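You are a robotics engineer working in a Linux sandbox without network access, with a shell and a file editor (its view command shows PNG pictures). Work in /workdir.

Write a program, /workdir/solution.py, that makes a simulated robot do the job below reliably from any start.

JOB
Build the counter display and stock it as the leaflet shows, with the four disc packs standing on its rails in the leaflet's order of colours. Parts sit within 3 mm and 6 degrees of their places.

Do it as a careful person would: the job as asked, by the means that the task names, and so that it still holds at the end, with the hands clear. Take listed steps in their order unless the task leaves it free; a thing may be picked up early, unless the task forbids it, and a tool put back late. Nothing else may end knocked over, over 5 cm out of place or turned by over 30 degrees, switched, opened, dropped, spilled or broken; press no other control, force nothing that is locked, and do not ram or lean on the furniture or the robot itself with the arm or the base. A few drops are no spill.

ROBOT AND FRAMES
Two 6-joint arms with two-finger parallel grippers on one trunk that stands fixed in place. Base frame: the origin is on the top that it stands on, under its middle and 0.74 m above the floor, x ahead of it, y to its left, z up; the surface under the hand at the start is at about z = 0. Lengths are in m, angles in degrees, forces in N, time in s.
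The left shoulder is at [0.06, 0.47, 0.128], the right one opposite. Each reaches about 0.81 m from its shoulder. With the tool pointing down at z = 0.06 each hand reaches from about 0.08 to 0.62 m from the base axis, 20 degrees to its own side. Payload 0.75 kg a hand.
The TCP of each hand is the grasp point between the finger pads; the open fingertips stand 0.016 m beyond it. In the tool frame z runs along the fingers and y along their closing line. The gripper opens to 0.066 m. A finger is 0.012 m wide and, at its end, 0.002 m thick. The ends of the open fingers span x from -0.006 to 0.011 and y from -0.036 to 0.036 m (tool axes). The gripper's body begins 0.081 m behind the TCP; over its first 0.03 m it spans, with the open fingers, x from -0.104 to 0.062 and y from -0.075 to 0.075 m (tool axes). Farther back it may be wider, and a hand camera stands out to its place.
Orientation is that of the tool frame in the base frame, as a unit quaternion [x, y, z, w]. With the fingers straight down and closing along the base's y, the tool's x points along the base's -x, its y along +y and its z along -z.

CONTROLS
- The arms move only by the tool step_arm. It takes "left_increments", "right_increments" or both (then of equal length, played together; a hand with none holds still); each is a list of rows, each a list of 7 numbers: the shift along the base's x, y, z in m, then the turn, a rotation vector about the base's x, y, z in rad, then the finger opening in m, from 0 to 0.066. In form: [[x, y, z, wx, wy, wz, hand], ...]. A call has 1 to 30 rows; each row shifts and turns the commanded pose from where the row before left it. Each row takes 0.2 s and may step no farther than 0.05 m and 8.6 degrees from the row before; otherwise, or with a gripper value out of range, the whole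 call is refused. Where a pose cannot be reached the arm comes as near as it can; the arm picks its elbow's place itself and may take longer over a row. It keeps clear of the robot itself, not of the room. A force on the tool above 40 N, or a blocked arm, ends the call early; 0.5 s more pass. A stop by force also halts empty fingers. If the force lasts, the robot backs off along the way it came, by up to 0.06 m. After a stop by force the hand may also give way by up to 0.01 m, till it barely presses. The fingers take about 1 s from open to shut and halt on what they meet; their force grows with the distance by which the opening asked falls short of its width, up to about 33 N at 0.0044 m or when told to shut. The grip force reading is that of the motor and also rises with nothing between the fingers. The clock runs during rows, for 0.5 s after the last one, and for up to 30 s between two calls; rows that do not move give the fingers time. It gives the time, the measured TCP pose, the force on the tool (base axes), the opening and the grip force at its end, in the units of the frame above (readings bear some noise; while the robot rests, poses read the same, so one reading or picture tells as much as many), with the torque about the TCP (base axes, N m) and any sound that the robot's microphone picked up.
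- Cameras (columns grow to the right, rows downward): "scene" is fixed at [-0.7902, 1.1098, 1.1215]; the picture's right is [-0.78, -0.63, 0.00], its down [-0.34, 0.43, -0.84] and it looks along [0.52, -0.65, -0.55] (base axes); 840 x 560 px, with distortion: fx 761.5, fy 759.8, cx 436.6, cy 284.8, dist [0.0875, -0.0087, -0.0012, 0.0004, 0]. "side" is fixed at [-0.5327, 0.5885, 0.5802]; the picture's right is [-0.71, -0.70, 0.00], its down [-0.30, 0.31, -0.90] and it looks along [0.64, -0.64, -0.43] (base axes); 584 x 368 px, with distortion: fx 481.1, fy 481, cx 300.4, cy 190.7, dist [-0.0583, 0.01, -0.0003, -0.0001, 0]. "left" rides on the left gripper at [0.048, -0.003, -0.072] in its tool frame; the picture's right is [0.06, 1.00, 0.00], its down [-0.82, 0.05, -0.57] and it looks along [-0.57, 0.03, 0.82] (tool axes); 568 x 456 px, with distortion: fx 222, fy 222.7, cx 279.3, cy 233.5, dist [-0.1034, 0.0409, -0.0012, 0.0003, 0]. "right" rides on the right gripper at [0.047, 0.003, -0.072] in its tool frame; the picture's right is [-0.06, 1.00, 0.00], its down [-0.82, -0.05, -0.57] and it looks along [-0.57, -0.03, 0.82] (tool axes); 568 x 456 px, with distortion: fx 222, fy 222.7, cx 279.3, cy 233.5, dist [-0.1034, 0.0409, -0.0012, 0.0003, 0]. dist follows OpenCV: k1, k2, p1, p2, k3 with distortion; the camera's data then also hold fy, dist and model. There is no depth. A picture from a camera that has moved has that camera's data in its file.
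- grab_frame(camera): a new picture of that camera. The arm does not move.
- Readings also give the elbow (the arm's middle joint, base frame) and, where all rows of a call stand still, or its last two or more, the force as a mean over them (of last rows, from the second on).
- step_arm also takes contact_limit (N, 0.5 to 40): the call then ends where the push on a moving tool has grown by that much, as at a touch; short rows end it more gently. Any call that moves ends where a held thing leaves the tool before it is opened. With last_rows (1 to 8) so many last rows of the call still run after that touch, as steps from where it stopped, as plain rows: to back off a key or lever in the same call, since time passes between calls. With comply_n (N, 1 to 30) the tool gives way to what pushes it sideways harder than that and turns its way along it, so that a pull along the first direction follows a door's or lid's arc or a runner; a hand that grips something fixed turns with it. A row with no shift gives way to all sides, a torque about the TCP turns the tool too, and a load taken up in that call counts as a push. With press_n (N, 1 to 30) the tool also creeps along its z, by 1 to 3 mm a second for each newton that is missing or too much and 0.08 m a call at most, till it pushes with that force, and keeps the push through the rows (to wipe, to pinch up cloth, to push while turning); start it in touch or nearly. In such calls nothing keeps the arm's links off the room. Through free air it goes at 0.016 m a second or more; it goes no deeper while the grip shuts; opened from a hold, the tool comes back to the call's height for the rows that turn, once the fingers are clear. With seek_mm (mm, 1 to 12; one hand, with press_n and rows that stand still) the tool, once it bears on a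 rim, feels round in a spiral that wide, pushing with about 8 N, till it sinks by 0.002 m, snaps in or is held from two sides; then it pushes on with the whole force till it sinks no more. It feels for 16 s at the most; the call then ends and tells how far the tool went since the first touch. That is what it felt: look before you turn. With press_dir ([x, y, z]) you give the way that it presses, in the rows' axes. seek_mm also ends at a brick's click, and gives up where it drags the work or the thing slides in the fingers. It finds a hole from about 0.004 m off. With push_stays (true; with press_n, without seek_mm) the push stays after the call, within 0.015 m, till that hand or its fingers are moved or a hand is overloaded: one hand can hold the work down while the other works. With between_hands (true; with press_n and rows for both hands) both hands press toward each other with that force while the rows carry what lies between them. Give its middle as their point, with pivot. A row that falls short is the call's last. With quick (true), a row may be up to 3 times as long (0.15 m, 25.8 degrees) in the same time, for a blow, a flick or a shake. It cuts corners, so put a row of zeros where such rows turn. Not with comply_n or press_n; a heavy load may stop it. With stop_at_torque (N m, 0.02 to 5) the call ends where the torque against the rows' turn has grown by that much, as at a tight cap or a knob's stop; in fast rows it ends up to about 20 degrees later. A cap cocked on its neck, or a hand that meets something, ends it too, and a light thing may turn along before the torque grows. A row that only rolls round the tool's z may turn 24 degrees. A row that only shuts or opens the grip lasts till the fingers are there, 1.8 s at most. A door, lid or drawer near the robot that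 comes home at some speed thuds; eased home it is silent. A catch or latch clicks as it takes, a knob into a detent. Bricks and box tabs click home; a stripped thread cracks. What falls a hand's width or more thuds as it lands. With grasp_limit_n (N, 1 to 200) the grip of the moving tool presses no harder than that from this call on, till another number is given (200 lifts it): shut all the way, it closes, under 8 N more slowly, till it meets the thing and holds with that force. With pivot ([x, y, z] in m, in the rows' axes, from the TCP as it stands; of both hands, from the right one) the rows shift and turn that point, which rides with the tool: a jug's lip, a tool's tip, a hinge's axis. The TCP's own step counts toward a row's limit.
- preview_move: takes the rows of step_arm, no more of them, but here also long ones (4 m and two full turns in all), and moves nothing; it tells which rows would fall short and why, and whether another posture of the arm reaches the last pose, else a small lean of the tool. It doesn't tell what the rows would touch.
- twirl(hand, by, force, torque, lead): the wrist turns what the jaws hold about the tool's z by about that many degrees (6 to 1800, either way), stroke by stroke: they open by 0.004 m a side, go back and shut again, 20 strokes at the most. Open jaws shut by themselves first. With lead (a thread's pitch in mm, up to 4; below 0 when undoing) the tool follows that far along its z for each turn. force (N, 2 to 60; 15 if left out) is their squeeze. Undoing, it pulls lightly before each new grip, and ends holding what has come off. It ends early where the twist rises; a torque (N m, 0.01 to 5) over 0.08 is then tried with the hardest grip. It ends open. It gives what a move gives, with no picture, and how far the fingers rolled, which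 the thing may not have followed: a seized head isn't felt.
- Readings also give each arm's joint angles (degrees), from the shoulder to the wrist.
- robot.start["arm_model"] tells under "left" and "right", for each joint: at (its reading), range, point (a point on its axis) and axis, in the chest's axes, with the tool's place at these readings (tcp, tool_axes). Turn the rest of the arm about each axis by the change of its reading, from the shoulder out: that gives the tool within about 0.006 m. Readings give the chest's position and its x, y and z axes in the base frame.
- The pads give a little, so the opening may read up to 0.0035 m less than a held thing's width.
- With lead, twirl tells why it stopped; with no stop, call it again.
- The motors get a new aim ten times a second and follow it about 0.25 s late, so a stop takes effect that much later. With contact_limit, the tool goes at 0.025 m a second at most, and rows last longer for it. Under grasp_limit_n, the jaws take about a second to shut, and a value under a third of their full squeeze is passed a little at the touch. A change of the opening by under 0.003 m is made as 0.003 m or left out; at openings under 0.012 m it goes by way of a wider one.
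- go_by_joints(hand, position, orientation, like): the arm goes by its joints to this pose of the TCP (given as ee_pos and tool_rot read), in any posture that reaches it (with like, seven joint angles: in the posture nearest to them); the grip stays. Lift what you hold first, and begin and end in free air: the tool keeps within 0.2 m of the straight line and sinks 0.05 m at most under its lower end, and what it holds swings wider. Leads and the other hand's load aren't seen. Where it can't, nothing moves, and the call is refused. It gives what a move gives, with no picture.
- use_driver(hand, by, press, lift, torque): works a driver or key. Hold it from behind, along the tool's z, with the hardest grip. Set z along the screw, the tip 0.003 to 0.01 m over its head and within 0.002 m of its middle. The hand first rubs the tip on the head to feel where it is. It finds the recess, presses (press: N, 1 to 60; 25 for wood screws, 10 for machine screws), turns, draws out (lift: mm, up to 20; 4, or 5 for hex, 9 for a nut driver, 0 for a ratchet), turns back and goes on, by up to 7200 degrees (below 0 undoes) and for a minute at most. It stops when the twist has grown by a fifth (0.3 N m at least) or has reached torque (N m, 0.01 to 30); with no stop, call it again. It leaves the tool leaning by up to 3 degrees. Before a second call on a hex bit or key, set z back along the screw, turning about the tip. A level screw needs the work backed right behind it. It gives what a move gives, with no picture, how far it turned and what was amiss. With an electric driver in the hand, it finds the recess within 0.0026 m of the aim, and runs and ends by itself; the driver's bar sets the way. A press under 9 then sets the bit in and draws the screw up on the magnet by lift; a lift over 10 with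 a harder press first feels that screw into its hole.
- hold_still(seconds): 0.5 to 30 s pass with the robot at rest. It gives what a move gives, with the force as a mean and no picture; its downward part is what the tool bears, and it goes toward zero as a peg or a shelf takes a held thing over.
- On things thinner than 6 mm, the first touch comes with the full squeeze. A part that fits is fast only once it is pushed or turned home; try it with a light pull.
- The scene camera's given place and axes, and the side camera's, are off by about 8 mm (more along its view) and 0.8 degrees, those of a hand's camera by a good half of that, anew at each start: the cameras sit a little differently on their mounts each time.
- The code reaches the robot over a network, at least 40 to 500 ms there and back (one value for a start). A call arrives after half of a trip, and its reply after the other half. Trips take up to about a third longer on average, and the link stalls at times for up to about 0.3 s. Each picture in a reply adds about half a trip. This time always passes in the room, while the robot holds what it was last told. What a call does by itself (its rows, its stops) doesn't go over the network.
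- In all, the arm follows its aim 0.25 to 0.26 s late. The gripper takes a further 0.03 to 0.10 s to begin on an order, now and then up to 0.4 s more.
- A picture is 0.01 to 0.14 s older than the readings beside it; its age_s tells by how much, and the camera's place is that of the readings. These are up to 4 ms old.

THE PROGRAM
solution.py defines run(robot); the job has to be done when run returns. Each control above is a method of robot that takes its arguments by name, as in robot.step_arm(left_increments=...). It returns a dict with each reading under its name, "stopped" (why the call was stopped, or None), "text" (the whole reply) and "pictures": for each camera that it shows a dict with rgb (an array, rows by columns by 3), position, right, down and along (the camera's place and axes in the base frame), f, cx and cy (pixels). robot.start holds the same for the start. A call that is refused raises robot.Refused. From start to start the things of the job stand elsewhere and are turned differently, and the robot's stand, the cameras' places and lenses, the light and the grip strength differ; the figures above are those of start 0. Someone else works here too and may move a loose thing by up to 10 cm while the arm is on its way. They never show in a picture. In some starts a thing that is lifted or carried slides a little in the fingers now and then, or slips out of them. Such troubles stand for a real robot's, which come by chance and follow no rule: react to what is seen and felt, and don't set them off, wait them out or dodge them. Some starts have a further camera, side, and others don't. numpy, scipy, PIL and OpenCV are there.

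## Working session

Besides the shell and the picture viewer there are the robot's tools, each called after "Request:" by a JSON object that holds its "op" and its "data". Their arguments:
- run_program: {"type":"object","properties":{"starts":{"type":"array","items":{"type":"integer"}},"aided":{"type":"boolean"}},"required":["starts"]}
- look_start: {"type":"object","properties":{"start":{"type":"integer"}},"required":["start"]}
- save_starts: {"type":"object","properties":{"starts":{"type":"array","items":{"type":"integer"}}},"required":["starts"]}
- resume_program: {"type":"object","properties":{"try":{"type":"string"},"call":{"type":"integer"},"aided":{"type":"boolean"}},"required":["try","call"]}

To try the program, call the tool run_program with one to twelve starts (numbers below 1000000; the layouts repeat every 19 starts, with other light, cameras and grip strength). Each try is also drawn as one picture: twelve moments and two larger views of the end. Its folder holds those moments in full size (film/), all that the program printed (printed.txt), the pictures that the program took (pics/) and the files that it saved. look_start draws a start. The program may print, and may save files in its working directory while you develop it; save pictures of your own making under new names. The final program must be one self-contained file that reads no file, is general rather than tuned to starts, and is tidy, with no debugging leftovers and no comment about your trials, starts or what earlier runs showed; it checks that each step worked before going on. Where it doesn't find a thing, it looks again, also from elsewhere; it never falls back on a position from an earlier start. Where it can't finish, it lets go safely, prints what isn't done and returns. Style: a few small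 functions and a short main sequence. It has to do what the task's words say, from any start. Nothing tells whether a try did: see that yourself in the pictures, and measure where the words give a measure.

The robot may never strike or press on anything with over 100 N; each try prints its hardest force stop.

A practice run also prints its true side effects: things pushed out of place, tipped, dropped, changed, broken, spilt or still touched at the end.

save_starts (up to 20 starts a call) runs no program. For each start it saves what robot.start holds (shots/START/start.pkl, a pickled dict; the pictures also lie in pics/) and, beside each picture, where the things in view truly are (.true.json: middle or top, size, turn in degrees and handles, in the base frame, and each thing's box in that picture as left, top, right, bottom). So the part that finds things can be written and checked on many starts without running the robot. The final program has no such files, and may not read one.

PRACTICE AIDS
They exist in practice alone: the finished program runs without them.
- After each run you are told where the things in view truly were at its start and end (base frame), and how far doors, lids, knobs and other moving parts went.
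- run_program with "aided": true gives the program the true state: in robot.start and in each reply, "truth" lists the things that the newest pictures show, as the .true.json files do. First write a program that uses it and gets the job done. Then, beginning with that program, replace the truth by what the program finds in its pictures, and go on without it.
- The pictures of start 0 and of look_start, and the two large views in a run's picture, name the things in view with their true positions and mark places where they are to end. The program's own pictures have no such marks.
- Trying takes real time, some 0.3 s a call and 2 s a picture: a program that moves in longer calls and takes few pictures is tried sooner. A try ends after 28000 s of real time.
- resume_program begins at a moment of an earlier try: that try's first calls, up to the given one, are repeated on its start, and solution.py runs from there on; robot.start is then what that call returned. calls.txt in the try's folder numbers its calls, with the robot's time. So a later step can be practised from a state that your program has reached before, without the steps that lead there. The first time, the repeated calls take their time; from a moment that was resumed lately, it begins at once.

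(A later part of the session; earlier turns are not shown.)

```bash
cd /workdir && awk '/^sign/{f=1} f' runs/032_start64/debug.txt | cut -c1-150 | awk 'NR<=75 || !/feel/' | head -130
```

```text
sign  0.89 left 0.94 grip 2 left 0.94 grip 2  52 54
   pick sign rest 0.84 [-0.5  0.   0.   0.2  0.1 -0.1]
   pick sign 0.85 [-0.9  0.   0.   0.2  0.5 -0.1]
      shut [ 1.3 -0.5  2.2  0.   0.2  0.6] 0.0031
      display 0.74 [-0.4 -0.1 -0.  -0.3  0.1  0.1] 0.75 [-0.2  0.1  0.3] 0.77 [ 0.3 -0.2  0.3]
      grip 1 0.77 [ 3.3 -0.3  2.7  0.5  0.   0.1]
      feel [0. 0.] [-0.3  0.3 32.   0.2  0.1 -0.3]
      feel [0. 0.] [ 0.2  0.1 26.6  0.1 -0.1  0.1]
      feel [0. 0.] [ 0.8 -0.3 23.3 -0.  -0.2 -0.1]
      feel [0. 0.] [ 0.3 -0.6 17.8 -0.1 -0.2 -0. ]
      feel [0. 0.] [ 0.4 -0.5 13.   0.  -0.2 -0.1]
      feel [0. 0.] [ 0.1 -0.2  9.1  0.2 -0.3 -0. ]
      feel [0. 0.] [-0.  -0.5  5.5  0.2 -0.3 -0.1]
      feel [0. 0.] [ 1.3  0.1  3.2  0.3 -0.5 -0.1]
      feel [-0.7 -0.1] [ 2.4 -0.6  3.1  0.3 -1.1 -0.1]
      feel [-0.8  0.1] [-0.2 -0.2  3.1  0.3 -0.5 -0.3]
      feel [-0.5  1.5] [ 0.8 -0.4  3.   0.  -0.7 -0.4]
      feel [-0.5  1.6] [ 1.1 -0.   2.8  0.1 -0.8 -0. ]
      feel [-0.7  1.7] [ 1.6  0.2  3.   0.2 -0.9 -0.7]
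      feel [-1.1 -1.7] [-1.7  0.1  3.   0.3 -0.6  0. ]
      feel [-0.2  2.1] [ 0.6  0.2  3.   0.2 -0.7 -0.6]
      feel [-0.6 -2.2] [-1.6 -0.1  3.2  0.2 -0.4 -0.4]
      feel [-0.3 -2.4] [-1.  -0.2  3.1  0.1 -0.6  0.2]
      feel [0.  2.4] [ 0.8  0.2  3.   0.1 -0.4 -0.5]
      feel [-0.1 -2.5] [-0.7 -0.4  3.2  0.2 -0.7  0.2]
      feel [-0.1  2.5] [ 0.8  0.2  2.8  0.2 -0.5 -0.6]
      feel [-0.2  2.6] [ 1.7  1.2  2.7  0.3 -0.7 -0.3]
      feel [ 0.  -2.7] [-0.5 -0.1  2.9  0.2 -0.5  0.2]
      feel [ 0.1 -2.8] [-0.5 -0.4  3.   0.2 -0.5 -0. ]
      feel [-0.7  2.7] [-0.2 -0.3  3.  -0.1 -0.4 -0.6]
      feel [ 0.3 -2.9] [-1.2 -0.4  3.   0.3 -0.4  0.1]
      feel [-0.5  2.8] [ 0.6 -0.   2.9  0.  -0.7 -0.8]
      feel [-0.4  2.9] [ 0.6  0.4  2.9 -0.  -0.5 -0.5]
      feel [ 0.3 -3.1] [-1.1 -0.5  3.   0.2 -0.4 -0.1]
      feel [-0.4  3. ] [ 0.3  0.8  3.   0.1 -0.6 -0.5]
      feel [ 0.4 -3.1] [-0.3 -0.5  2.6  0.3 -0.2 -0.1]
      display 0.75 [-0.7  0.1 -0.2 -0.1  0.  -0.2] 0.74 [-0.4  0.1  0.3] 0.78 [ 0.6 -0.1  0.2]
      grip 1 0.76 [ 0.8  0.4  1.2  0.   0.2 -0.1]
      feel [0. 0.] [ 0.9 -0.1 35.2 -0.1 -0.3 -0.1]
      feel [0. 0.] [ 0.2 -0.3 31.1 -0.  -0.2 -0.2]
      feel [0. 0.] [ 0.5 -0.2 27.6  0.1 -0.3 -0.1]
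      feel [0. 0.] [ 0.3 -0.3 24.1  0.1 -0.3 -0.1]
      feel [0. 0.] [-0.1 -0.3 20.3 -0.  -0.2 -0. ]
      feel [0. 0.] [ 0.4 -0.1 18.7 -0.  -0.3 -0. ]
      feel [-0.4  0.8] [ 1.   0.8 18.3  0.3 -0.5 -0.2]
      feel [-0.7 -1.1] [-1.2 -0.2 17.8  0.3 -0.5 -0. ]
      feel [ 0.3 -1.7] [ 1.4 -0.4 18.2  0.3 -0.7 -0. ]
      feel [-0.7  1.8] [ 0.5 -0.3 17.9  0.1 -0.6 -0.2]
      feel [-0.7  1.9] [ 1.2  1.  17.9  0.1 -0.9 -0. ]
      feel [-0.5 -2.1] [-1.  -0.5 17.8  0.3 -0.7  0.2]
      feel [-0.9  2.1] [-1.5  0.7 17.8 -0.1 -0.6 -0.2]
      feel [ 0.1 -2.4] [-0.2 -0.6 17.9  0.3 -0.5 -0. ]
      feel [ 0.1 -2.6] [-0.4 -1.1 17.7  0.3 -0.4  0.1]
      feel [-0.1  2.6] [ 0.6 -0.1 17.7  0.2 -0.7 -0.3]
      feel [-0.2  2.6] [ 0.2  0.5 18.   0.1 -0.6 -0.2]
      feel [-0.1  2.8] [ 1.7  1.3 18.   0.1 -0.9 -0.2]
      feel [ 0.3 -2.9] [-0.5 -0.2 18.3  0.3 -0.5  0.1]
      feel [ 0.4 -2.9] [ 0.7 -1.  17.9  0.2 -0.8 -0. ]
      feel [-0.7  2.8] [-1.   0.6 18.   0.1 -0.6 -0.3]
      feel [-0.3 -3.2] [-1.  -0.9 17.9  0.5 -0.7 -0.1]
      feel [-0.2  3.1] [-0.5 -0.  17.8 -0.1 -0.6 -0.5]
      feel [-0.1  3.2] [-0.   1.3 18.1  0.1 -0.4 -0.2]
      feel [ 0.3 -3.4] [-0.3 -1.1 17.9  0.4 -0.4 -0.1]
      feel [ 1.9 -2.6] [ 2.7 -1.3 17.8  0.2 -0.8 -0. ]
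      feel [0.1 3.8] [ 1.4  0.8 17.9  0.1 -0.5 -0.5]
      feel [-0.5 -4. ] [-2.5 -0.9 17.9  0.4 -0.5  0.2]
      feel [-0.2  3.8] [ 0.3  0.4 17.9 -0.  -0.4 -0.5]
      feel [-0.2 -4. ] [-1.2 -1.1 18.   0.2 -0.4  0.2]
      display 0.74 [ 0.8  0.3  0.1 -0.1 -0.  -0. ] 0.70 [-0.1  0.1  0.1] 0.79 [ 0.4 -0.2  0.2]
      grip 1 0.76 [-0.1 -0.3  0.6  0.1  0.6 -0. ]
      feel [0. 0.] [ 0.5 -1.  33.6  0.1 -0.1 -0.2]
      feel [0. 0.] [ 0.8 -1.1 29.  -0.1 -0.3 -0.4]
      feel [0. 0.] [ 0.5 -1.1 23.8 -0.1 -0.2 -0.3]
      feel [0. 0.] [ 0.2 -0.7 18.7 -0.1 -0.2 -0.1]
      feel [0. 0.] [ 2.7 -0.3 18.2  0.1 -0.9 -0.2]
      display 0.73 [ 0.2  0.2  0.1 -0.1 -0.   0.1] 0.68 [-0.  0.  0.] 0.78 [ 0.3 -0.1  0.2]
      grip 1 0.73 [0.5 0.1 0.8 0.1 0.  0.1]
      display 0.75 [ 0.3 -0.1 -0.   0.  -0.1 -0.2] 0.71 [ 0.2  0.1 -0.2] 0.81 [ 0.1 -0.1  0. ]
      grip 1 0.75 [-0.6  0.1  0.8 -0.1  0.5 -0. ]
Looking again, as the sign did not go in.
CHECKPOINT 751 trouble
TROUBLE 751 8 the sign did not go in
sign  0.94 left 1.00 grip 2 left 0.94 grip 2  1 52
      display 0.65 [-0.5  0.4 -0.1 -0.  -0.   0.1] 0.69 [-0.3 -0.   0.2] 0.71 [-2.2  0.4 -0.6]
      grip 1 0.8 [-0.1 -0.1 -2.2 -0.   0.7 -0.2]
      display 0.75 [ 0.8  0.5 -0.2 -0.1  0.   0. ] 0.67 [-0.7 -0.1 -0. ] 0.84 [ 0.3 -0.2  0.3]
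      grip 1 0.76 [-3.1  0.4  1.2  0.7  0.7  0.1]
      display 0.71 [-0.3 -0.1  0.1 -0.1 -0.  -0. ] 0.70 [-0.2 -0.2 -0.2] 0.77 [ 0.4 -0.   0.3]
      grip 1 0.73 [-0.5 -0.3  0.6 -0.7 -0.  -0.3]
   set sign [ 0.  -1.7  1.9 -0.4  0.  -0.1] 2.3
      display 0.64 [-1.1 -0.7  0.4  0.2  0.1  0.1] 0.71 [-0.1  0.  -1.1] 0.74 [-0.1 -0.1  0.5]
   inspected sign 0.81 [-0.2  0.1 -0.1  0.2  0.1  0.2] 0.6
CHECKPOINT 850 fit 8
tag   0.33 left 0.92 grip 0 left 0.36 grip 0  6 14
   pick rack 0.68 [-1.2  0.1  0.3 -0.3  0.  -0.1]
   pick tag 0.71 [-0.8  0.1  0.3 -0.5  0.8 -0. ]
      shut [-0.6  0.2  1.8  0.1 -0.   0.5] 0.0032
      display 0.55 [ 1.6  0.2 -0.3 -0.1 -0.1 -0.1] 0.68 [-1.8 -0.9  0.4] 0.69 [-0.2  1.1 -1. ]
      grip 1 0.69 [ 0.9  1.1 -1.1 -0.3  0.2 -0.2]
      down [ -2.6  -7.2   3.2 -10.7  11.7   0.6]
      drag [  1.   -1.8   1.4 -10.4  11.6   0.3]
      yaw [  0.9  -0.4   0.3 -10.2  11.3   0.6]
      deeper [ 0.8 -0.  -2.1 -0.1  6.9 -0.2]
      deeper [-0.4 -0.2 -4.5 -0.1  5.7 -0.1]
      display 0.51 [-1.9  0.3  0.5  0.2 -0.  -0.3] 0.62 [ 1.4 -0.7  0.1] 0.65 [-0.1  0.3  0.2]
   inspected tag 0.77 [ 0.3 -0.3  0.1  1.  -0.6 -0.4] 0.9
CHECKPOINT 887 fit 9
      display 0.68 [ 0.9 -0.2  0.   0.1  0.   0.3] 0.70 [0.1 0.2 0.1] 0.72 [-0.  -0.  -0.1]
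   inspected pack 0.79 [-0.3  0.5 -1.9  0.5 -0.2 -0.3] 2.0
   inspected pack 0.85 [ 0.1  0.3 -0.9  0.5  0.  -0. ] 1.0
   inspected pack 0.89 [-0.   0.3 -0.6  0.5  0.2  0. ] 0.7
   inspected pack 0.79 [-0.4  0.3 -0.8  0.5 -0.1  0.1] 0.9
   inspected sign 0.93 [-0.2  0.  -0.1 -0.  -0.1 -0. ] 0.2
DONE 226
```

```bash
cd /workdir && for r in runs/03[12]_start*; do echo -n "$r: "; awk '/^(side|rail|pack|sign|tag) +[0-9]/{if(n)printf "%s:%d/%d ",n,a,c; n=$1;c=0;a=0} /feel/{c++} /      grip/{a++} END{printf "%s:%d/%d\n",n,a,c}' $r/debug.txt; done
```

```text
runs/031_start58: side:2/0 side:2/0 rail:2/4 rail:2/7 pack:2/6 pack:2/6 pack:2/5 pack:2/4 sign:2/6 tag:2/0
runs/031_start59: side:2/0 side:2/0 rail:2/4 rail:2/4 pack:2/3 pack:2/3 pack:2/4 pack:2/4 sign:2/8 tag:1/0
runs/031_start60: side:2/0 side:2/0 rail:2/4 rail:2/5 pack:2/4 pack:2/4 pack:2/2 pack:2/2 sign:2/9 tag:1/0
runs/031_start61: side:2/0 side:2/0 rail:2/5 rail:2/7 pack:3/4 pack:2/3 pack:2/3 pack:2/3 sign:2/8 tag:1/0
runs/031_start62: side:3/0 side:2/0 rail:2/5 rail:2/5 pack:2/3 pack:2/3 pack:2/4 pack:2/4 sign:2/6 tag:1/0
runs/031_start63: side:2/0 side:2/0 rail:2/5 rail:2/19 pack:2/2 pack:2/3 pack:2/3 pack:2/3 sign:2/10 tag:1/0
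runs/032_start64: side:3/0 side:2/0 rail:2/20 rail:2/5 pack:2/3 pack:2/6 pack:2/3 pack:2/3 sign:5/150 sign:3/39 tag:1/0
runs/032_start65: side:2/0 side:2/0 rail:3/35 rail:2/7 pack:2/3 pack:2/3 pack:2/4 pack:2/3 sign:2/8 tag:1/0
runs/032_start66: side:2/0 side:2/0 rail:2/6 rail:2/4 pack:2/5 pack:2/2 pack:2/2 pack:2/2 sign:3/7 tag:1/0
runs/032_start67: side:2/0 side:2/0 rail:2/7 rail:2/5 pack:2/4 pack:2/3 pack:3/33 pack:2/4 sign:2/9 tag:1/0 tag:1/0 tag:2/0
runs/032_start68: side:2/0 side:2/0 rail:2/5 rail:2/6 pack:2/3 pack:2/4 pack:2/3 pack:2/3 sign:2/7 tag:1/0
runs/032_start69: side:2/0 side:2/0 rail:2/6 rail:2/7 pack:2/3 pack:2/2 pack:2/3 pack:2/3 sign:2/7 tag:1/0
runs/032_start70: side:3/0 side:2/0 rail:2/6 rail:2/5 pack:2/3 pack:2/3 pack:2/3 pack:2/2 sign:2/8 tag:1/0
```

```bash
cd /workdir && ls runs/032_start64/my | grep sign | tr '\n' ' '; cat dev/ov.py; awk '/^sign/{f=1} f' runs/032_start64/debug.txt | cut -c1-150 | awk 'NR>72' | awk '/display/{n=0} /feel/{n++; if(n>7&&n%3) next} {print}' | head -90
```

```text
076_sign rest.jpg 077_sign.jpg 079_sign.jpg 081_sign.jpg 083_sign.jpg 085_sign.jpg 087_sign.jpg 089_sign.jpg 091_sign.jpg 093_sign.jpg 095_sign.jpg 107_sign.jpg import cv2,numpy as np,sys,glob
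run=sys.argv[1]; ims=[]
for n in sys.argv[2:]:
    im=cv2.imread(glob.glob(f'/workdir/runs/{run}/my/{int(n):03d}_*')[0])
    if im.shape[1]<1000: im=np.hstack([im,0*im])
    ims.append(im)
im=np.vstack(ims); im=(255*(im/255.)**0.7).astype(np.uint8)
if len(ims)>2: im=cv2.resize(im,None,fx=.7,fy=.7,interpolation=cv2.INTER_AREA)
cv2.imwrite('/workdir/v/a.png',im)
      feel [0. 0.] [ 0.5 -1.1 23.8 -0.1 -0.2 -0.3]
      feel [0. 0.] [ 0.2 -0.7 18.7 -0.1 -0.2 -0.1]
      feel [0. 0.] [ 2.7 -0.3 18.2  0.1 -0.9 -0.2]
      feel [-0.3  0.1] [ 1.2 -0.4 18.3  0.  -0.8 -0.3]
      feel [-0.7  0.5] [ 0.8 -0.3 18.2 -0.  -0.8 -0.4]
      feel [-0.8  1. ] [-0.8 -0.3 18.2 -0.2 -0.4 -0.1]
      feel [-0.2  1.7] [ 0.7  0.3 18.2 -0.1 -0.8 -0.7]
      feel [-0.6 -2.1] [-2.1 -0.5 18.1  0.2 -0.2 -0. ]
      feel [-0.6  2.3] [ 0.   1.  18.1 -0.1 -0.5 -0.1]
      feel [-0.2  2.7] [ 1.4  0.1 18.   0.1 -0.5 -0.5]
      feel [ 0. -3.] [-0.6 -0.5 17.6  0.2 -0.5 -0.2]
      feel [0. 3.] [ 0.2  0.1 17.6  0.1 -0.4 -0.7]
      feel [0.7 3.1] [ 0.6  0.9 17.5 -0.  -0.5 -0.7]
      feel [-2.3  2.2] [-1.   0.7 17.6 -0.  -0.8 -0.3]
      display 0.73 [ 0.2  0.2  0.1 -0.1 -0.   0.1] 0.68 [-0.  0.  0.] 0.78 [ 0.3 -0.1  0.2]
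      grip 1 0.73 [0.5 0.1 0.8 0.1 0.  0.1]
      feel [0. 0.] [ 0.9 -1.4 33.1 -0.2 -0.2 -0.1]
      feel [0. 0.] [ 1.  -1.3 28.7  0.  -0.2 -0.4]
      feel [0. 0.] [ 0.7 -1.  23.7 -0.  -0.1 -0.3]
      feel [0. 0.] [ 1.2 -1.  19.4  0.  -0.4 -0.3]
      feel [0. 0.] [ 3.1 -0.7 18.1  0.1 -0.9 -0.3]
      feel [-0.2  0.1] [-0.8 -0.6 18.1  0.1 -0.6 -0.2]
      feel [0.2 0.9] [ 0.9 -0.3 18.3 -0.1 -0.4 -0.4]
      feel [-0.7  1.5] [-0.3 -0.2 18.3 -0.1 -0.6 -0.4]
      feel [-0.3 -2.3] [-1.5 -0.9 18.3  0.2 -0.4 -0.2]
      feel [-0.2  2.4] [ 1.4  0.3 18.  -0.  -0.6 -0.6]
      feel [-0.8  2.4] [ 2.1 -0.3 17.8 -0.2 -0.7 -0.8]
      feel [0.4 2.8] [ 1.8  0.  17.9  0.1 -0.5 -0.7]
      feel [-2.2  1.9] [-0.7  0.1 17.8 -0.  -0.6 -0.7]
      feel [-2.2  2. ] [-1.4  0.  17.7  0.1 -0.5 -0.4]
      feel [ 0.  -3.7] [ 0.7 -1.7 17.5  0.  -0.8  0.1]
      display 0.75 [ 0.3 -0.1 -0.   0.  -0.1 -0.2] 0.71 [ 0.2  0.1 -0.2] 0.81 [ 0.1 -0.1  0. ]
      grip 1 0.75 [-0.6  0.1  0.8 -0.1  0.5 -0. ]
      feel [0. 0.] [ 1.4  0.4 35.  -0.1 -0.6  0.4]
      feel [0. 0.] [ 1.5  1.  31.4  0.2 -0.5  0.1]
      feel [0. 0.] [ 2.8  1.1 31.1  0.6 -0.9 -0.2]
      feel [-0.2 -0.1] [-0.7 -0.9 26.8  0.1 -0.2 -0. ]
      feel [-0.2 -0.1] [-0.6 -1.  23.3  0.2 -0.3 -0.1]
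      feel [-0.2 -0.1] [-0.2 -1.  20.8 -0.2 -0.5 -0.3]
      feel [-0.3  0.8] [-0.7  0.4 17.2 -0.2 -0.2  0. ]
      feel [-0.3  0.8] [ 1.2  0.6 11.1 -0.1 -0.7 -0. ]
      feel [-0.6  1.9] [ 0.3 -0.4  8.4 -0.1 -0.5 -0.5]
      feel [-0.7  2. ] [ 2.2  0.   3.9 -0.2 -0.8 -0.4]
      feel [-0.9  2.2] [ 2.9  0.9  4.1 -0.  -1.2 -0.5]
      feel [-1.   2.2] [ 2.6  0.9  3.7 -0.1 -1.1 -0.4]
      feel [-0.3 -2.8] [-0.5 -0.7  4.   0.  -0.4 -0.3]
      feel [-0.4  2.9] [ 2.1 -0.1  3.6 -0.1 -0.8 -0.5]
      feel [ 0.1 -3.3] [ 0.3 -0.2  3.6  0.2 -0.4 -0.1]
Looking again, as the sign did not go in.
CHECKPOINT 751 trouble
TROUBLE 751 8 the sign did not go in
sign  0.94 left 1.00 grip 2 left 0.94 grip 2  1 52
      display 0.65 [-0.5  0.4 -0.1 -0.  -0.   0.1] 0.69 [-0.3 -0.   0.2] 0.71 [-2.2  0.4 -0.6]
      grip 1 0.8 [-0.1 -0.1 -2.2 -0.   0.7 -0.2]
      feel [0. 0.] [ 0.2 -1.1 29.3  0.1 -0.1  0.2]
      feel [0. 0.] [-0.3 -0.8 21.6  0.  -0.2 -0. ]
      feel [0. 0.] [ 0.2 -1.  16.4  0.  -0.3 -0.1]
      feel [0. 0.] [ 1.5 -0.8 15.4  0.1 -0.8 -0.1]
      feel [-0.4  0.4] [ 1.8  0.3 15.2  0.3 -0.9 -0.2]
      feel [-0.8  0.2] [ 0.7 -0.4 15.4  0.1 -0.8 -0.3]
      feel [-0.9  0.9] [ 0.4 -0.  15.3  0.1 -0.8 -0.3]
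      feel [-1.1 -1.7] [-0.7  0.1 15.   0.1 -0.9  0. ]
      feel [-0.1 -2.4] [-0.8 -0.3 14.8  0.4 -0.8  0.1]
      feel [ 0.1 -2.6] [ 0.2 -0.5 14.6  0.  -0.7 -0.1]
      feel [-0.4  2.8] [-0.5  0.5 14.7  0.1 -0.5 -0.4]
      feel [ 0.3 -3.1] [-1.6 -0.7 14.5  0.3 -0.5  0.1]
      feel [-1.6  2.5] [-0.6  0.3 14.4  0.2 -0.9 -0.4]
      feel [-2.5  2.1] [-1.3 -0.2 14.2  0.1 -0.7 -0.3]
      feel [-0.3 -4. ] [-0.8 -0.8 14.   0.3 -0.9 -0.1]
      display 0.75 [ 0.8  0.5 -0.2 -0.1  0.   0. ] 0.67 [-0.7 -0.1 -0. ] 0.84 [ 0.3 -0.2  0.3]
      grip 1 0.76 [-3.1  0.4  1.2  0.7  0.7  0.1]
      feel [0. 0.] [-0.1 -0.8 31.1 -0.1 -0.2 -0. ]
      feel [0. 0.] [ 0.2 -0.  27.5 -0.1 -0.3 -0.1]
      feel [0. 0.] [ 0.  -0.1 22.  -0.1 -0.3  0.1]
      feel [0. 0.] [ 0.5 -0.7 18.3  0.1 -0.2 -0.1]
      feel [0. 0.] [ 0.1 -1.2 13.9  0.  -0.3 -0.2]
      feel [0. 0.] [ 0.5 -1.1 10.5  0.1 -0.3 -0.3]
      feel [0. 0.] [ 0.7 -1.   7.7 -0.  -0.3 -0.3]
      feel [0. 0.] [ 0.7 -1.   1.8  0.1 -0.3 -0.2]
      display 0.71 [-0.3 -0.1  0.1 -0.1 -0.  -0. ] 0.70 [-0.2 -0.2 -0.2] 0.77 [ 0.4 -0.   0.3]
      grip 1 0.73 [-0.5 -0.3  0.6 -0.7 -0.  -0.3]
   set sign [ 0.  -1.7  1.9 -0.4  0.  -0.1] 2.3
      display 0.64 [-1.1 -0.7  0.4  0.2  0.1  0.1] 0.71 [-0.1  0.  -1.1] 0.74 [-0.1 -0.1  0.5]
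   inspected sign 0.81 [-0.2  0.1 -0.1  0.2  0.1  0.2] 0.6
CHECKPOINT 850 fit 8
tag   0.33 left 0.92 grip 0 left 0.36 grip 0  6 14
   pick rack 0.68 [-1.2  0.1  0.3 -0.3  0.  -0.1]
   pick tag 0.71 [-0.8  0.1  0.3 -0.5  0.8 -0. ]
      shut [-0.6  0.2  1.8  0.1 -0.   0.5] 0.0032
      display 0.55 [ 1.6  0.2 -0.3 -0.1 -0.1 -0.1] 0.68 [-1.8 -0.9  0.4] 0.69 [-0.2  1.1 -1. ]
```

```bash
cd /workdir && python dev/ov.py 032_start64 79 93
```

```text
(no output)
```

View /workdir/v/a.png

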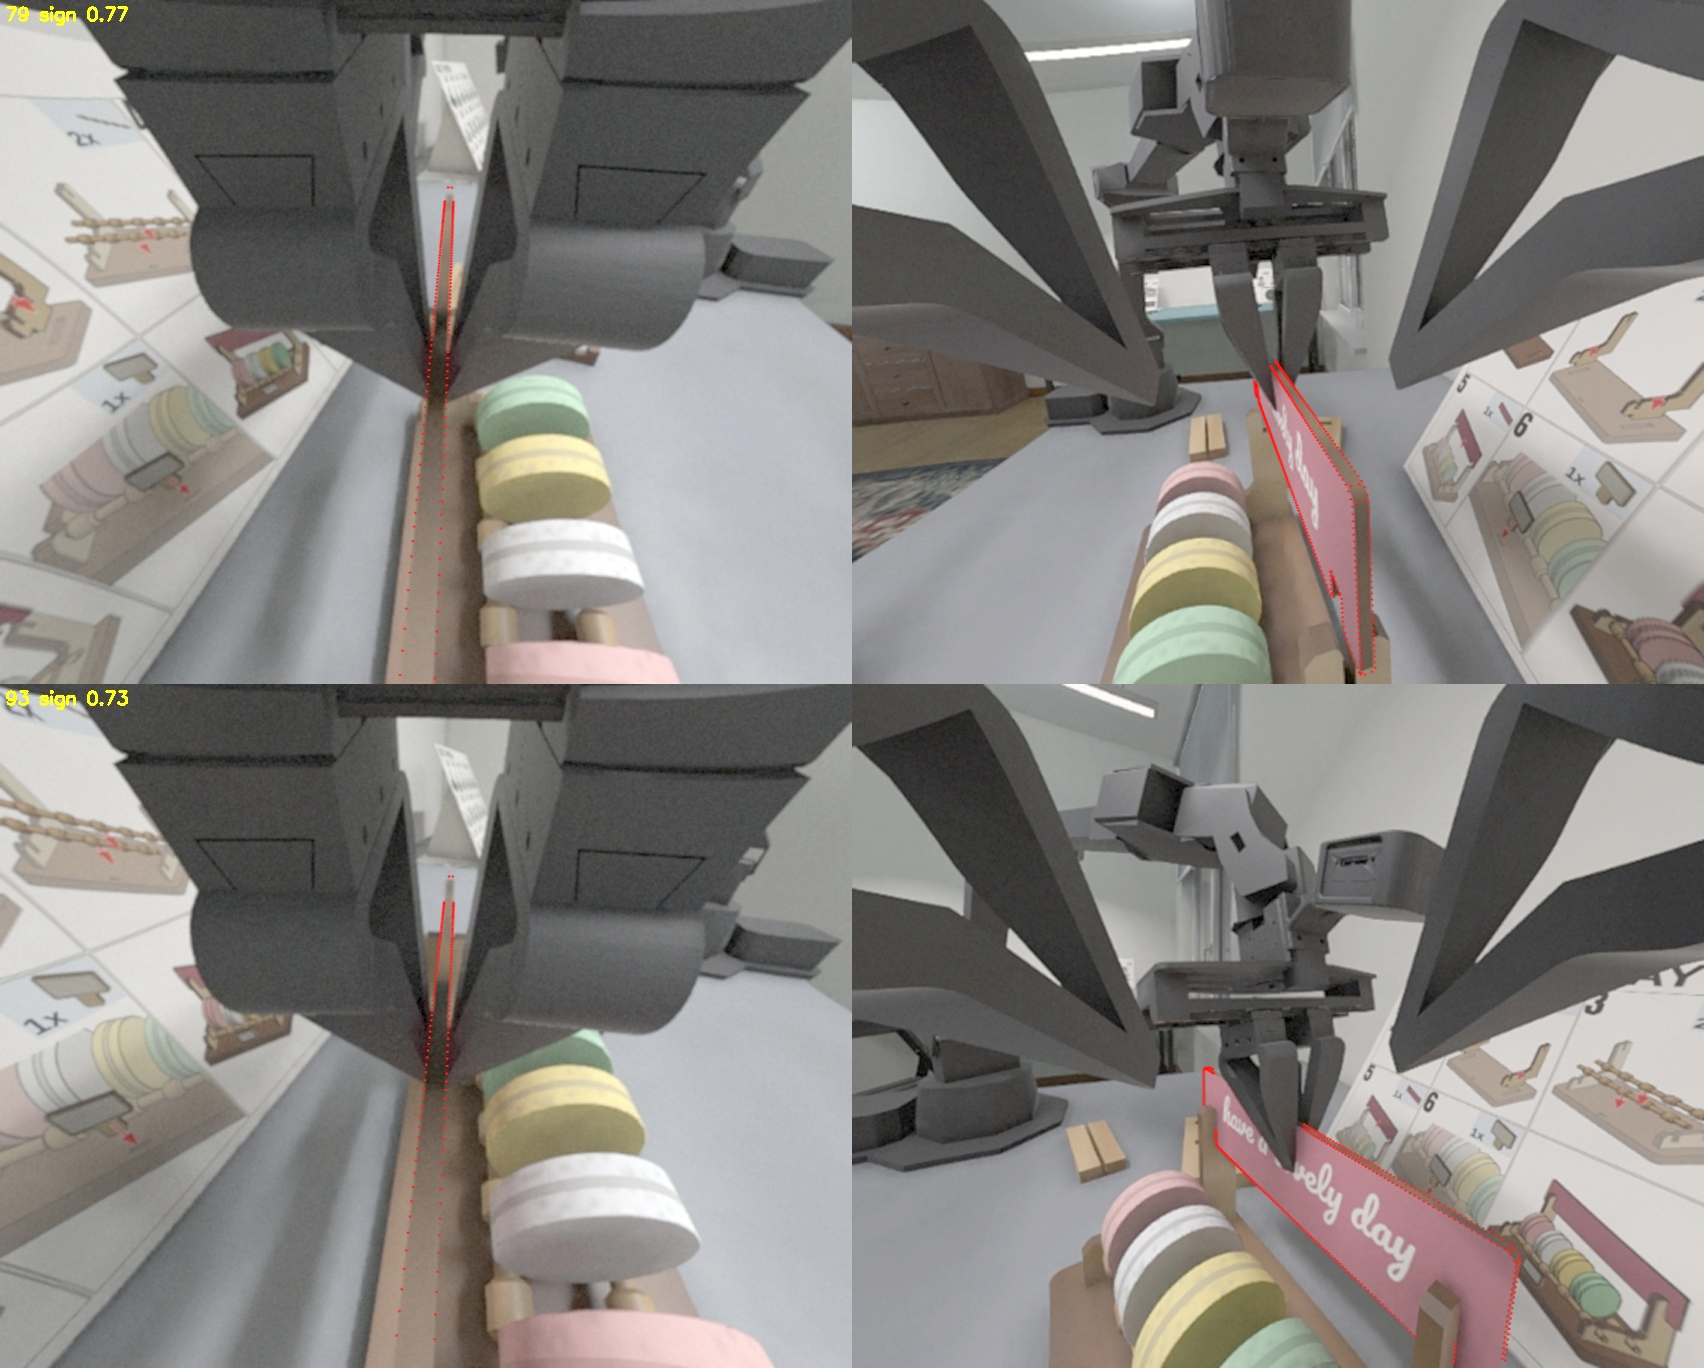

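```bash
cd /workdir && show(){ awk -v k=$2 '/^(side|rail|pack|sign|tag) +[0-9]/{n++} n==k' runs/$1/debug.txt | cut -c1-130; }; show 031_start63 4; show 032_start64 3;  show 032_start65 3 | awk 'NR<22||!/feel/'; show 032_start67 7| awk 'NR<18||!/feel/'
```

```text
rail  0.91 right 0.99 grip 5 right 0.92 grip 5  38 20
   pick rail rest 0.68 [-0.4  0.2  0.1  0.2  0.3 -0.1]
   pick rail 0.72 [-0.4  0.2  0.3  0.1  0.3 -0.1]
      shut [ 0.1 -0.3  1.5 -0.2  0.1 -0.6] 0.0167
      display 0.69 [ 0.4 -0.2 -0.4 -0.   0.1 -0.3] 0.73 [-0.1 -0.  -0. ] 0.69 [0.3 0.1 0.1]
      grip 8 0.63 [ 0.4  0.5 -0.4 -0.1 -0.   0.1]
      feel [0. 0.] [ 0.9  1.9 17.9  0.4 -0.1 -0. ]
      feel [0. 0.] [ 0.5  1.1 14.8  0.6  0.  -0.2]
      feel [0. 0.] [ 0.3  1.6 12.2  0.9  0.  -0.2]
      feel [0. 0.] [ 0.2  1.6 12.   0.9  0.  -0.2]
      feel [-0.1 -0.6] [-0.4  1.1 13.2  1.  -0.1 -0.1]
      feel [ 0.2 -1.3] [-1.1 -1.  14.6  0.8 -0.   0.3]
      feel [ 1.7 -0.8] [ 2.6 -0.3 15.2  0.8 -0.   0.1]
      feel [-0.7 -1.2] [-0.6 -0.5 15.   1.   0.   0.4]
      feel [-4.   0.1] [-2.7 -0.3 15.   0.6 -0.1  0. ]
      feel [ 4.  -0.2] [ 2.5  0.5 14.3  0.8  0.3 -0. ]
      feel [ 0.7 -4. ] [ 0.6 -3.7 15.   0.9  0.  -0.2]
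      feel [-2.3  4. ] [-1.8  1.8 12.2  0.2 -0.2  0.1]
      feel [-2.3  4. ] [-1.8  2.7 10.2  0.3 -0.2  0.2]
      feel [4.  2.1] [ 2.7  2.6  8.1  0.4  0.1 -0.2]
      feel [4.  2.1] [2.4 1.5 4.7 0.  0.1 0.1]
      feel [4.  2.1] [2.4 1.8 3.  0.1 0.1 0.1]
      feel [-4. -4.] [-1.9 -0.9  3.9  1.3 -0.3 -0. ]
      feel [ 4. -4.] [ 2.  -4.   2.8  0.6  0.3  0.3]
      feel [-4.  4.] [ 0.8 -1.2  0.9 -0.6 -0.1 -0.1]
      display 0.71 [ 0.2  1.6 -0.3  0.   0.2  0.8] 0.75 [-0.1  0.2 -0.2] 0.68 [-0.4  0.   0.2]
      grip 8 0.6 [-1.  -0.2  0.3  0.  -0.1  0.5]
   set rail [ 0.4  0.3 -0.1  0.1  0.1 -0. ] 0.5
      display 0.59 [-0.2  0.5  0.2  0.1  0.  -0.1] 0.71 [0.3 0.4 0.8] 0.76 [ 0.  -0.4 -0.3]
   inspected rail 0.63 [  -0.6    0.1    0.1    0.1  -23.8 -178.4] 0.7
CHECKPOINT 293 fit 3
rail  0.91 right 0.99 grip 5 right 0.92 grip 5  42 20
   pick rail rest 0.63 [ 1.  -0.5  0.5 -0.1  0.1 -0.3]
   pick rail 0.72 [ 0.9 -0.5  0.6 -0.1  0.  -0.4]
      shut [-0.9  0.3  1.  -0.1 -0.1 -0.1] 0.0166
      display 0.6 [-0.8 -0.3 -0.2 -0.2  0.1  0. ] 0.63 [-0.   0.5 -0.6] 0.75 [ 0.1 -0.1  0.2]
      grip 8 0.67 [ 0.6  0.3 -0.1  0.   0.1  0.3]
      feel [0. 0.] [-0.2  0.2 17.5 -0.2  0.1 -0.1]
      feel [0. 0.] [ 0.1 -0.1 17.  -0.2  0.1  0.2]
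      feel [0.  0.1] [ 0.5 -0.9 15.6 -0.2 -0.2 -0.4]
      feel [-0.6  0.7] [-2.2  0.3 12.8  0.   0.2  0.1]
      feel [-0.6  0.7] [-0.4  0.4  9.8 -0.1 -0.   0.1]
      feel [-0.6  0.7] [-0.   0.4  9.1 -0.2 -0.2 -0.2]
      feel [-2.1  0.2] [-1.1  0.7  9.9 -0.2 -0.3  0.1]
      feel [4.  0.2] [ 2.5 -0.2 10.3  0.   0.3 -0.2]
      feel [-4.  -0.5] [-2.6 -0.2  9.6 -0.  -0.5 -0.2]
      feel [1.5 4. ] [ 0.5  0.9  9.4 -0.3 -0.3 -0.4]
      feel [-0.1 -4. ] [ 0.6 -0.8  8.   0.4 -0.2  0.1]
      feel [-4. -4.] [-2.7 -1.5  7.  -0.1 -0.3  0.1]
      feel [4. 4.] [ 1.7 -0.4  7.8 -0.3 -0.1 -0.1]
      feel [-4.  4.] [-2.6  2.6 10.3 -0.4 -0.6 -0.2]
      feel [4. 4.] [ 1.8  1.9 10.3 -0.1 -0.  -0. ]
      feel [ 4. -4.] [ 2.1 -1.8  7.5  0.2  0.6 -0.2]
      feel [ 4. -4.] [ 2.4 -2.4  5.5  0.3  0.4 -0.3]
      feel [-4. -4.] [-1.4 -1.7  4.  -0.1 -0.2  0.2]
      feel [-4. -4.] [-1.2 -1.6  2.9 -0.2 -0.2  0.1]
      feel [4. 4.] [ 1.7 -0.1  1.5 -0.1  0.1 -0.6]
      display 0.5 [-0.4  0.4  0.2 -0.1  0.   0.1] 0.56 [-0.3  0.7  0.4] 0.65 [ 0.9 -0.5  0.3]
      grip 8 0.56 [ 0.  -0.3 -0.2  0.1 -0.1  0. ]
   set rail [ 0.7  0.3  0.3  0.  -0.1 -0.1] 0.9
      display 0.69 [ 0.4 -0.  -0.   0.1 -0.1 -0. ] 0.71 [ 0.3 -0.2  0.3] 0.82 [-0.3  0.1  0.1]
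   inspected rail 0.67 [ -0.5  -0.2   0.2  -0.2 -24.5 178.2] 0.6
CHECKPOINT 243 fit 2
rail  0.88 right 0.93 grip 8 right 0.94 grip 8  34 18
   pick rail rest 0.62 [-0.  -0.6  0.1 -0.  -0.2 -0.1]
   pick rail 0.67 [ 0.1 -0.7  0.3  0.1 -0.1  0. ]
      shut [-0.6  1.1  1.4 -0.1  0.2  0.3] 0.0166
      display 0.74 [-1.  -0.4 -0.4  0.1 -0.1  0. ] 0.76 [ 0.2  0.2 -0.3] 0.71 [ 0.2 -0.   0.1]
      grip 8 0.66 [-0.4 -0.3 -0.3 -0.  -0.   0.1]
      feel [0. 0.] [-0.7  1.2 18.4  0.2  0.2  0.3]
      feel [0. 0.] [-0.4  0.5 15.5  0.3  0.2  0.1]
      feel [0. 0.] [-0.3  0.2 12.7  0.3  0.3  0.1]
      feel [0. 0.] [-0.3 -0.2 10.2  0.2  0.4 -0. ]
      feel [0.2 0.2] [-0.7 -0.7  9.4  0.2  0.6  0.1]
      feel [1.  0.6] [-0.2  0.9  9.5  0.2  0.6 -0. ]
      feel [ 2.3 -0.1] [2.7 0.1 9.1 0.3 0.6 0.6]
      feel [-3.1  0.1] [-2.9  0.1  9.2  0.4  0.5  0. ]
      feel [ 1.4 -1. ] [ 1.1 -0.4 10.1  0.4  0.5 -0.1]
      feel [-0.1  4. ] [-1.4  2.4 13.6  0.2  0.8  0.2]
      feel [ 0.4 -4. ] [ 1.5 -2.  14.   0.4  0.1  0.2]
      feel [-4. -4.] [-5.3 -0.9 15.4  0.7  1.  -0. ]
      feel [3.3 4. ] [ 2.9  2.5 16.1  0.2  0.5 -0.3]
      feel [-1.6 -4. ] [-1.  -4.3 15.7  0.6  0.6  0.6]
      feel [-1.1  4. ] [ 0.1  4.8 16.2  0.3  0.7 -0.2]
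      display 0.74 [ 0.5 -0.1 -0.2  0.  -0.1 -0.1] 0.74 [ 0.1  0.1 -0.1] 0.78 [ 0.3 -0.1 -0.1]
      grip 8 0.67 [-0.1  0.   0.6 -0.1 -0.3  0. ]
      display 0.73 [-0.2 -0.3  0.2  0.  -0.   0.1] 0.77 [ 0.2  0.3 -0.6] 0.69 [0.2 0.  0.2]
      grip 8 0.66 [ 0.2 -0.1 -0.2 -0.1  0.   0.2]
   set rail [-0.5  0.3 -0.1 -0.1  0.   0.2] 0.7
      display 0.73 [ 0.5  0.5 -0.1 -0.   0.1  0. ] 0.86 [-0.1 -0.2 -0.1] 0.71 [0.1 0.2 0.3]
   inspected rail 0.65 [-0.2  0.7 -0.4  0.1  0.2  0.1] 1.1
CHECKPOINT 262 fit 2
pack  0.73 right 1.00 grip 0 right 0.73 grip 0  12 4
   pick pack 0.95 [-0.6  0.1 -0.1 -0.  -0.2  0.1]
   pick pack 0.95 [-0.5  0.1 -0.1 -0.  -0.4  0. ]
      shut [-0.4 -0.4  2.  -0.1 -0.2  0.1] 0.0186
      display 0.52 [-0.3  0.3 -0.8 -0.1  0.1 -0. ] 0.64 [-0.   0.2  0.1] 0.58 [-0.6 -1.1  0.3]
      grip 1 0.78 [-0.8  0.9 -0.2 -0.6 -0.1  0.6]
      feel [0. 0.] [-1.8  2.4 11.9  0.2  0.6 -0.4]
      feel [ 0.5 -0.6] [ 0.6  1.5  8.6  0.3  0.5 -0.5]
      feel [ 0.5 -0.6] [-0.1  3.1  6.6  0.4  0.7 -0.4]
      feel [ 0.5 -1.7] [ 0.1  2.3  7.9  0.5  0.5 -0.5]
      feel [ 0.4 -4. ] [ 1.1  2.3  7.1  0.9  0.6 -0.2]
      feel [ 0.1 -4. ] [-0.3  2.4  7.6  1.   0.7 -0.7]
      feel [ 0.2 -4. ] [-0.5  1.6  8.4  0.8  0.8 -0.1]
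      feel [ 0.7 -4. ] [ 1.   2.   8.1  1.1  0.5 -0.5]
      feel [-0.1 -4. ] [ 0.6  1.4  8.6  0.7  0.5 -0.6]
      feel [-2.1 -4. ] [-1.6  1.7  8.2  0.8  0.5 -0.6]
      feel [ 4. -4.] [ 2.   0.6  9.7  0.8  1.1 -0.5]
      display 0.53 [-0.5 -0.9 -0.7 -0.   0.   0.1] 0.61 [-0.3  0.8  0.4] 0.59 [ 0.  -0.2  0.3]
      grip 1 0.81 [-0.2 -3.7 -6.7 -3.7 -0.3  0.2]
      display 0.55 [ 0.3 -0.   0.  -0.  -0.1  0.1] 0.66 [-0.6  0.9  0.5] 0.60 [-0.1 -0.2  0.7]
      grip 1 0.83 [ 0.2 -0.3 -0.4 -0.6 -0.2 -0.3]
   set pack [-0.2  0.3 -0.6 -1.  -0.1 -0.9] 0.8
      display 0.71 [ 0.6  0.6  0.9  0.1 -0.  -0.2] 0.77 [-0.3  0.   0.4] 0.73 [0.1 0.1 0.4]
   inspected pack 0.85 [-0.7  0.2 -0.7 19.5  0.7 -1. ] 1.4
CHECKPOINT 423 fit 6
```

```bash
cd /workdir && awk '/^tag +[0-9]/{f=1} f' runs/032_start67/debug.txt | cut -c1-130;  awk '/^tag +[0-9]/{f=1} f' runs/031_start58/debug.txt | cut -c1-130 | head -20
```

```text
tag   0.75 left 1.00 grip 5 left 0.75 grip 5  12 16
   pick rack 0.87 [ 1.1  0.1  0.2 -0.2 -0.1  0.1]
   pick tag 0.83 [ 0.6  0.1  0.1 -0.2 -1.3  0.2]
      shut [ 1.5 -1.8  0.6  0.1  0.1  0.9] 0.0027
      display 0.66 [ 0.3  0.7 -0.7  0.1  0.2  0.2] 0.53 [-0.1  0.2  0.1] 0.72 [-0.1 -0.  -0.1]
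      grip 1 0.77 [-0.4 -0.2 -6.1 -0.5  0.6  0.4]
      down [ -1.5  -5.3  -0.9 -10.2  11.8   0.8]
      drag [  0.8   0.6  -2.4 -10.5  11.8   0.7]
      yaw [  0.5   0.4  -3.1 -10.4  11.8   0.7]
      deeper [ 0.4  0.8 -4.4 -0.1  7.4 -0.7]
      deeper [-0.4  0.  -6.7  0.1  5.8 -0.2]
      display 0.62 [ 0.1 -0.2  0.1 -0.1  0.   0.2] 0.62 [ 0.1 -0.1 -0. ] 0.67 [-0.3 -0.5  0.2]
   inspected tag 0.76 [ 0.  -1.4 -2.2 -2.9 -2.7 -4.5] 3.2
CHECKPOINT 542 fit 9
tag   0.05 right 0.25 grip 37 left 1.00 grip 63 HANDOVER 5 16
   pick tag 0.71 [-0.   1.3  0.3  0.4  0.6 -0.8]
   pick tag 0.75 [-0.2  2.   0.4  2.6  1.2 -0.4]
      shut [ 6.5 -1.   1.3  0.2  1.3  0.5] 0.0429
      grip 8 0.66 [ 0.  -0.2  2.2 -2.3  1.9 -0.2]
      shut [-1.5 -0.4  2.4  0.1 -0.5 -0. ] 0.0149
CHECKPOINT 569 fit 9
tag   0.16 left 1.00 grip 63 right 0.65 grip 7 HANDOVER 1 16
      grip 8 0.68 [ 1.7 -2.2 -0.5  1.7  2.2  3.5]
      shut [ 0.8 -2.   0.9  0.4  0.1 -0.1] 0.0027
      display 0.58 [-0.5 -0.2  0.5 -0.2  0.   0. ] 0.72 [0.3 0.4 0.1] 0.63 [ 1.3 -0.9 -0.7]
      grip 1 0.71 [-3.4  0.5  2.4 -0.4  0.9 -0.2]
      down [ -3.7  -5.    0.6 -10.4  12.    1.1]
      drag [  0.4  -1.1  -1.3 -10.6  11.7   0.6]
      yaw [ -0.    0.2  -2.1 -10.2  11.6   0.7]
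      deeper [ 0.6  0.6 -3.9 -0.3  7.3 -0. ]
      deeper [ 0.   0.1 -6.4 -0.2  5.8  0.1]
      display 0.68 [ 1.4 -0.4 -0.2  0.1 -0.   0.4] 0.72 [0.  0.1 0.1] 0.70 [-0.  -0.4 -0.2]
   inspected tag 0.82 [ 0.1 -0.5  0.   0.3  0.1 -0.1] 0.6
CHECKPOINT 611 fit 9
      display 0.72 [ 0.1  0.3  0.4 -0.1 -0.   0.1] 0.71 [-0.3 -0.1 -0.2] 0.76 [ 0.5 -0.1 -0.2]
   inspected pack 0.84 [-1.2  0.2 -1.9  0.2 -0.  -0.2] 2.3
   inspected pack 0.92 [-0.3  0.1 -1.3 -0.2  0.   0. ] 1.4
   inspected pack 0.93 [-1.3  0.2 -1.3 -0.1  0.1 -0. ] 1.9
   inspected pack 0.89 [-0.4  0.2 -1.4 -0.   0.1 -0.2] 1.5
   inspected sign 0.93 [-0.1 -0.  -0.  -0.  -0.   0. ] 0.2
DONE 220
tag   0.75 left 1.00 grip 5 left 0.75 grip 5  11 12
   pick rack 0.93 [-2.2 -0.9  0.2  0.1 -0.1 -0.1]
   pick tag 0.87 [-2.1 -0.7  0.3  0.7  0.8 -0. ]
      shut [-0.1 -0.4  1.6  0.1 -0.1  0.2] 0.0029
      display 0.68 [ 0.5 -0.3 -0.1  0.1  0.   0.1] 0.66 [-1.   0.1 -0.3] 0.75 [-0.1  0.1  0.1]
      grip 8 0.67 [ 1.5  0.3  0.8 -0.5 -0.5 -0.6]
      down [-4.7 -2.8  1.4 -9.7 12.4  1.2]
      drag [-1.9  1.6  1.3 -9.8 12.4  1.7]
      yaw [-1.7  1.5  1.  -9.4 12.6  2. ]
      deeper [-1.6  1.3  0.8  0.3  8.7 -0. ]
      display 0.68 [-0.4  0.1  0.  -0.   0.1  0. ] 0.62 [-0.5 -0.1 -0.3] 0.76 [ 0.  -0.1  0.2]
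      grip 8 0.66 [-2.1 -0.5 -4.2 -1.3  1.   0.5]
      down [-3.3 -3.4  0.1 -9.8 12.1  1.2]
      drag [ 1.1  2.4 -1.1 -9.3 12.   1.6]
      yaw [ 1.3  2.  -1.8 -9.4 11.9  1.3]
      deeper [ 1.   1.8 -3.9  0.3  7.9 -0. ]
      deeper [ 0.4  1.4 -6.2  0.1  5.7 -0. ]
      display 0.66 [-0.3  0.1 -0.   0.1  0.  -0.1] 0.74 [-0.2  0.3  0.1] 0.69 [ 0.5 -0.1 -0.2]
   inspected tag 0.69 [-0.9  1.5 -0.5  2.4  1.1 -0.7] 2.2
CHECKPOINT 491 fit 9
```

```bash
cd /workdir && python - <<'E'
import cv2,glob,numpy as np
a=cv2.imread(glob.glob('runs/032_start64/my/079_*')[0]); b=cv2.imread(glob.glob('runs/032_start64/my/078_*')[0])
c=np.hstack([im[340:684,1150:1450] for im in (a,b)]); c=(255*(c/255.)**0.8).astype(np.uint8)
cv2.imwrite('v/a.png',cv2.resize(c,None,fx=2.6,fy=2.6,interpolation=cv2.INTER_CUBIC))
E
```

```text
(no output)
```

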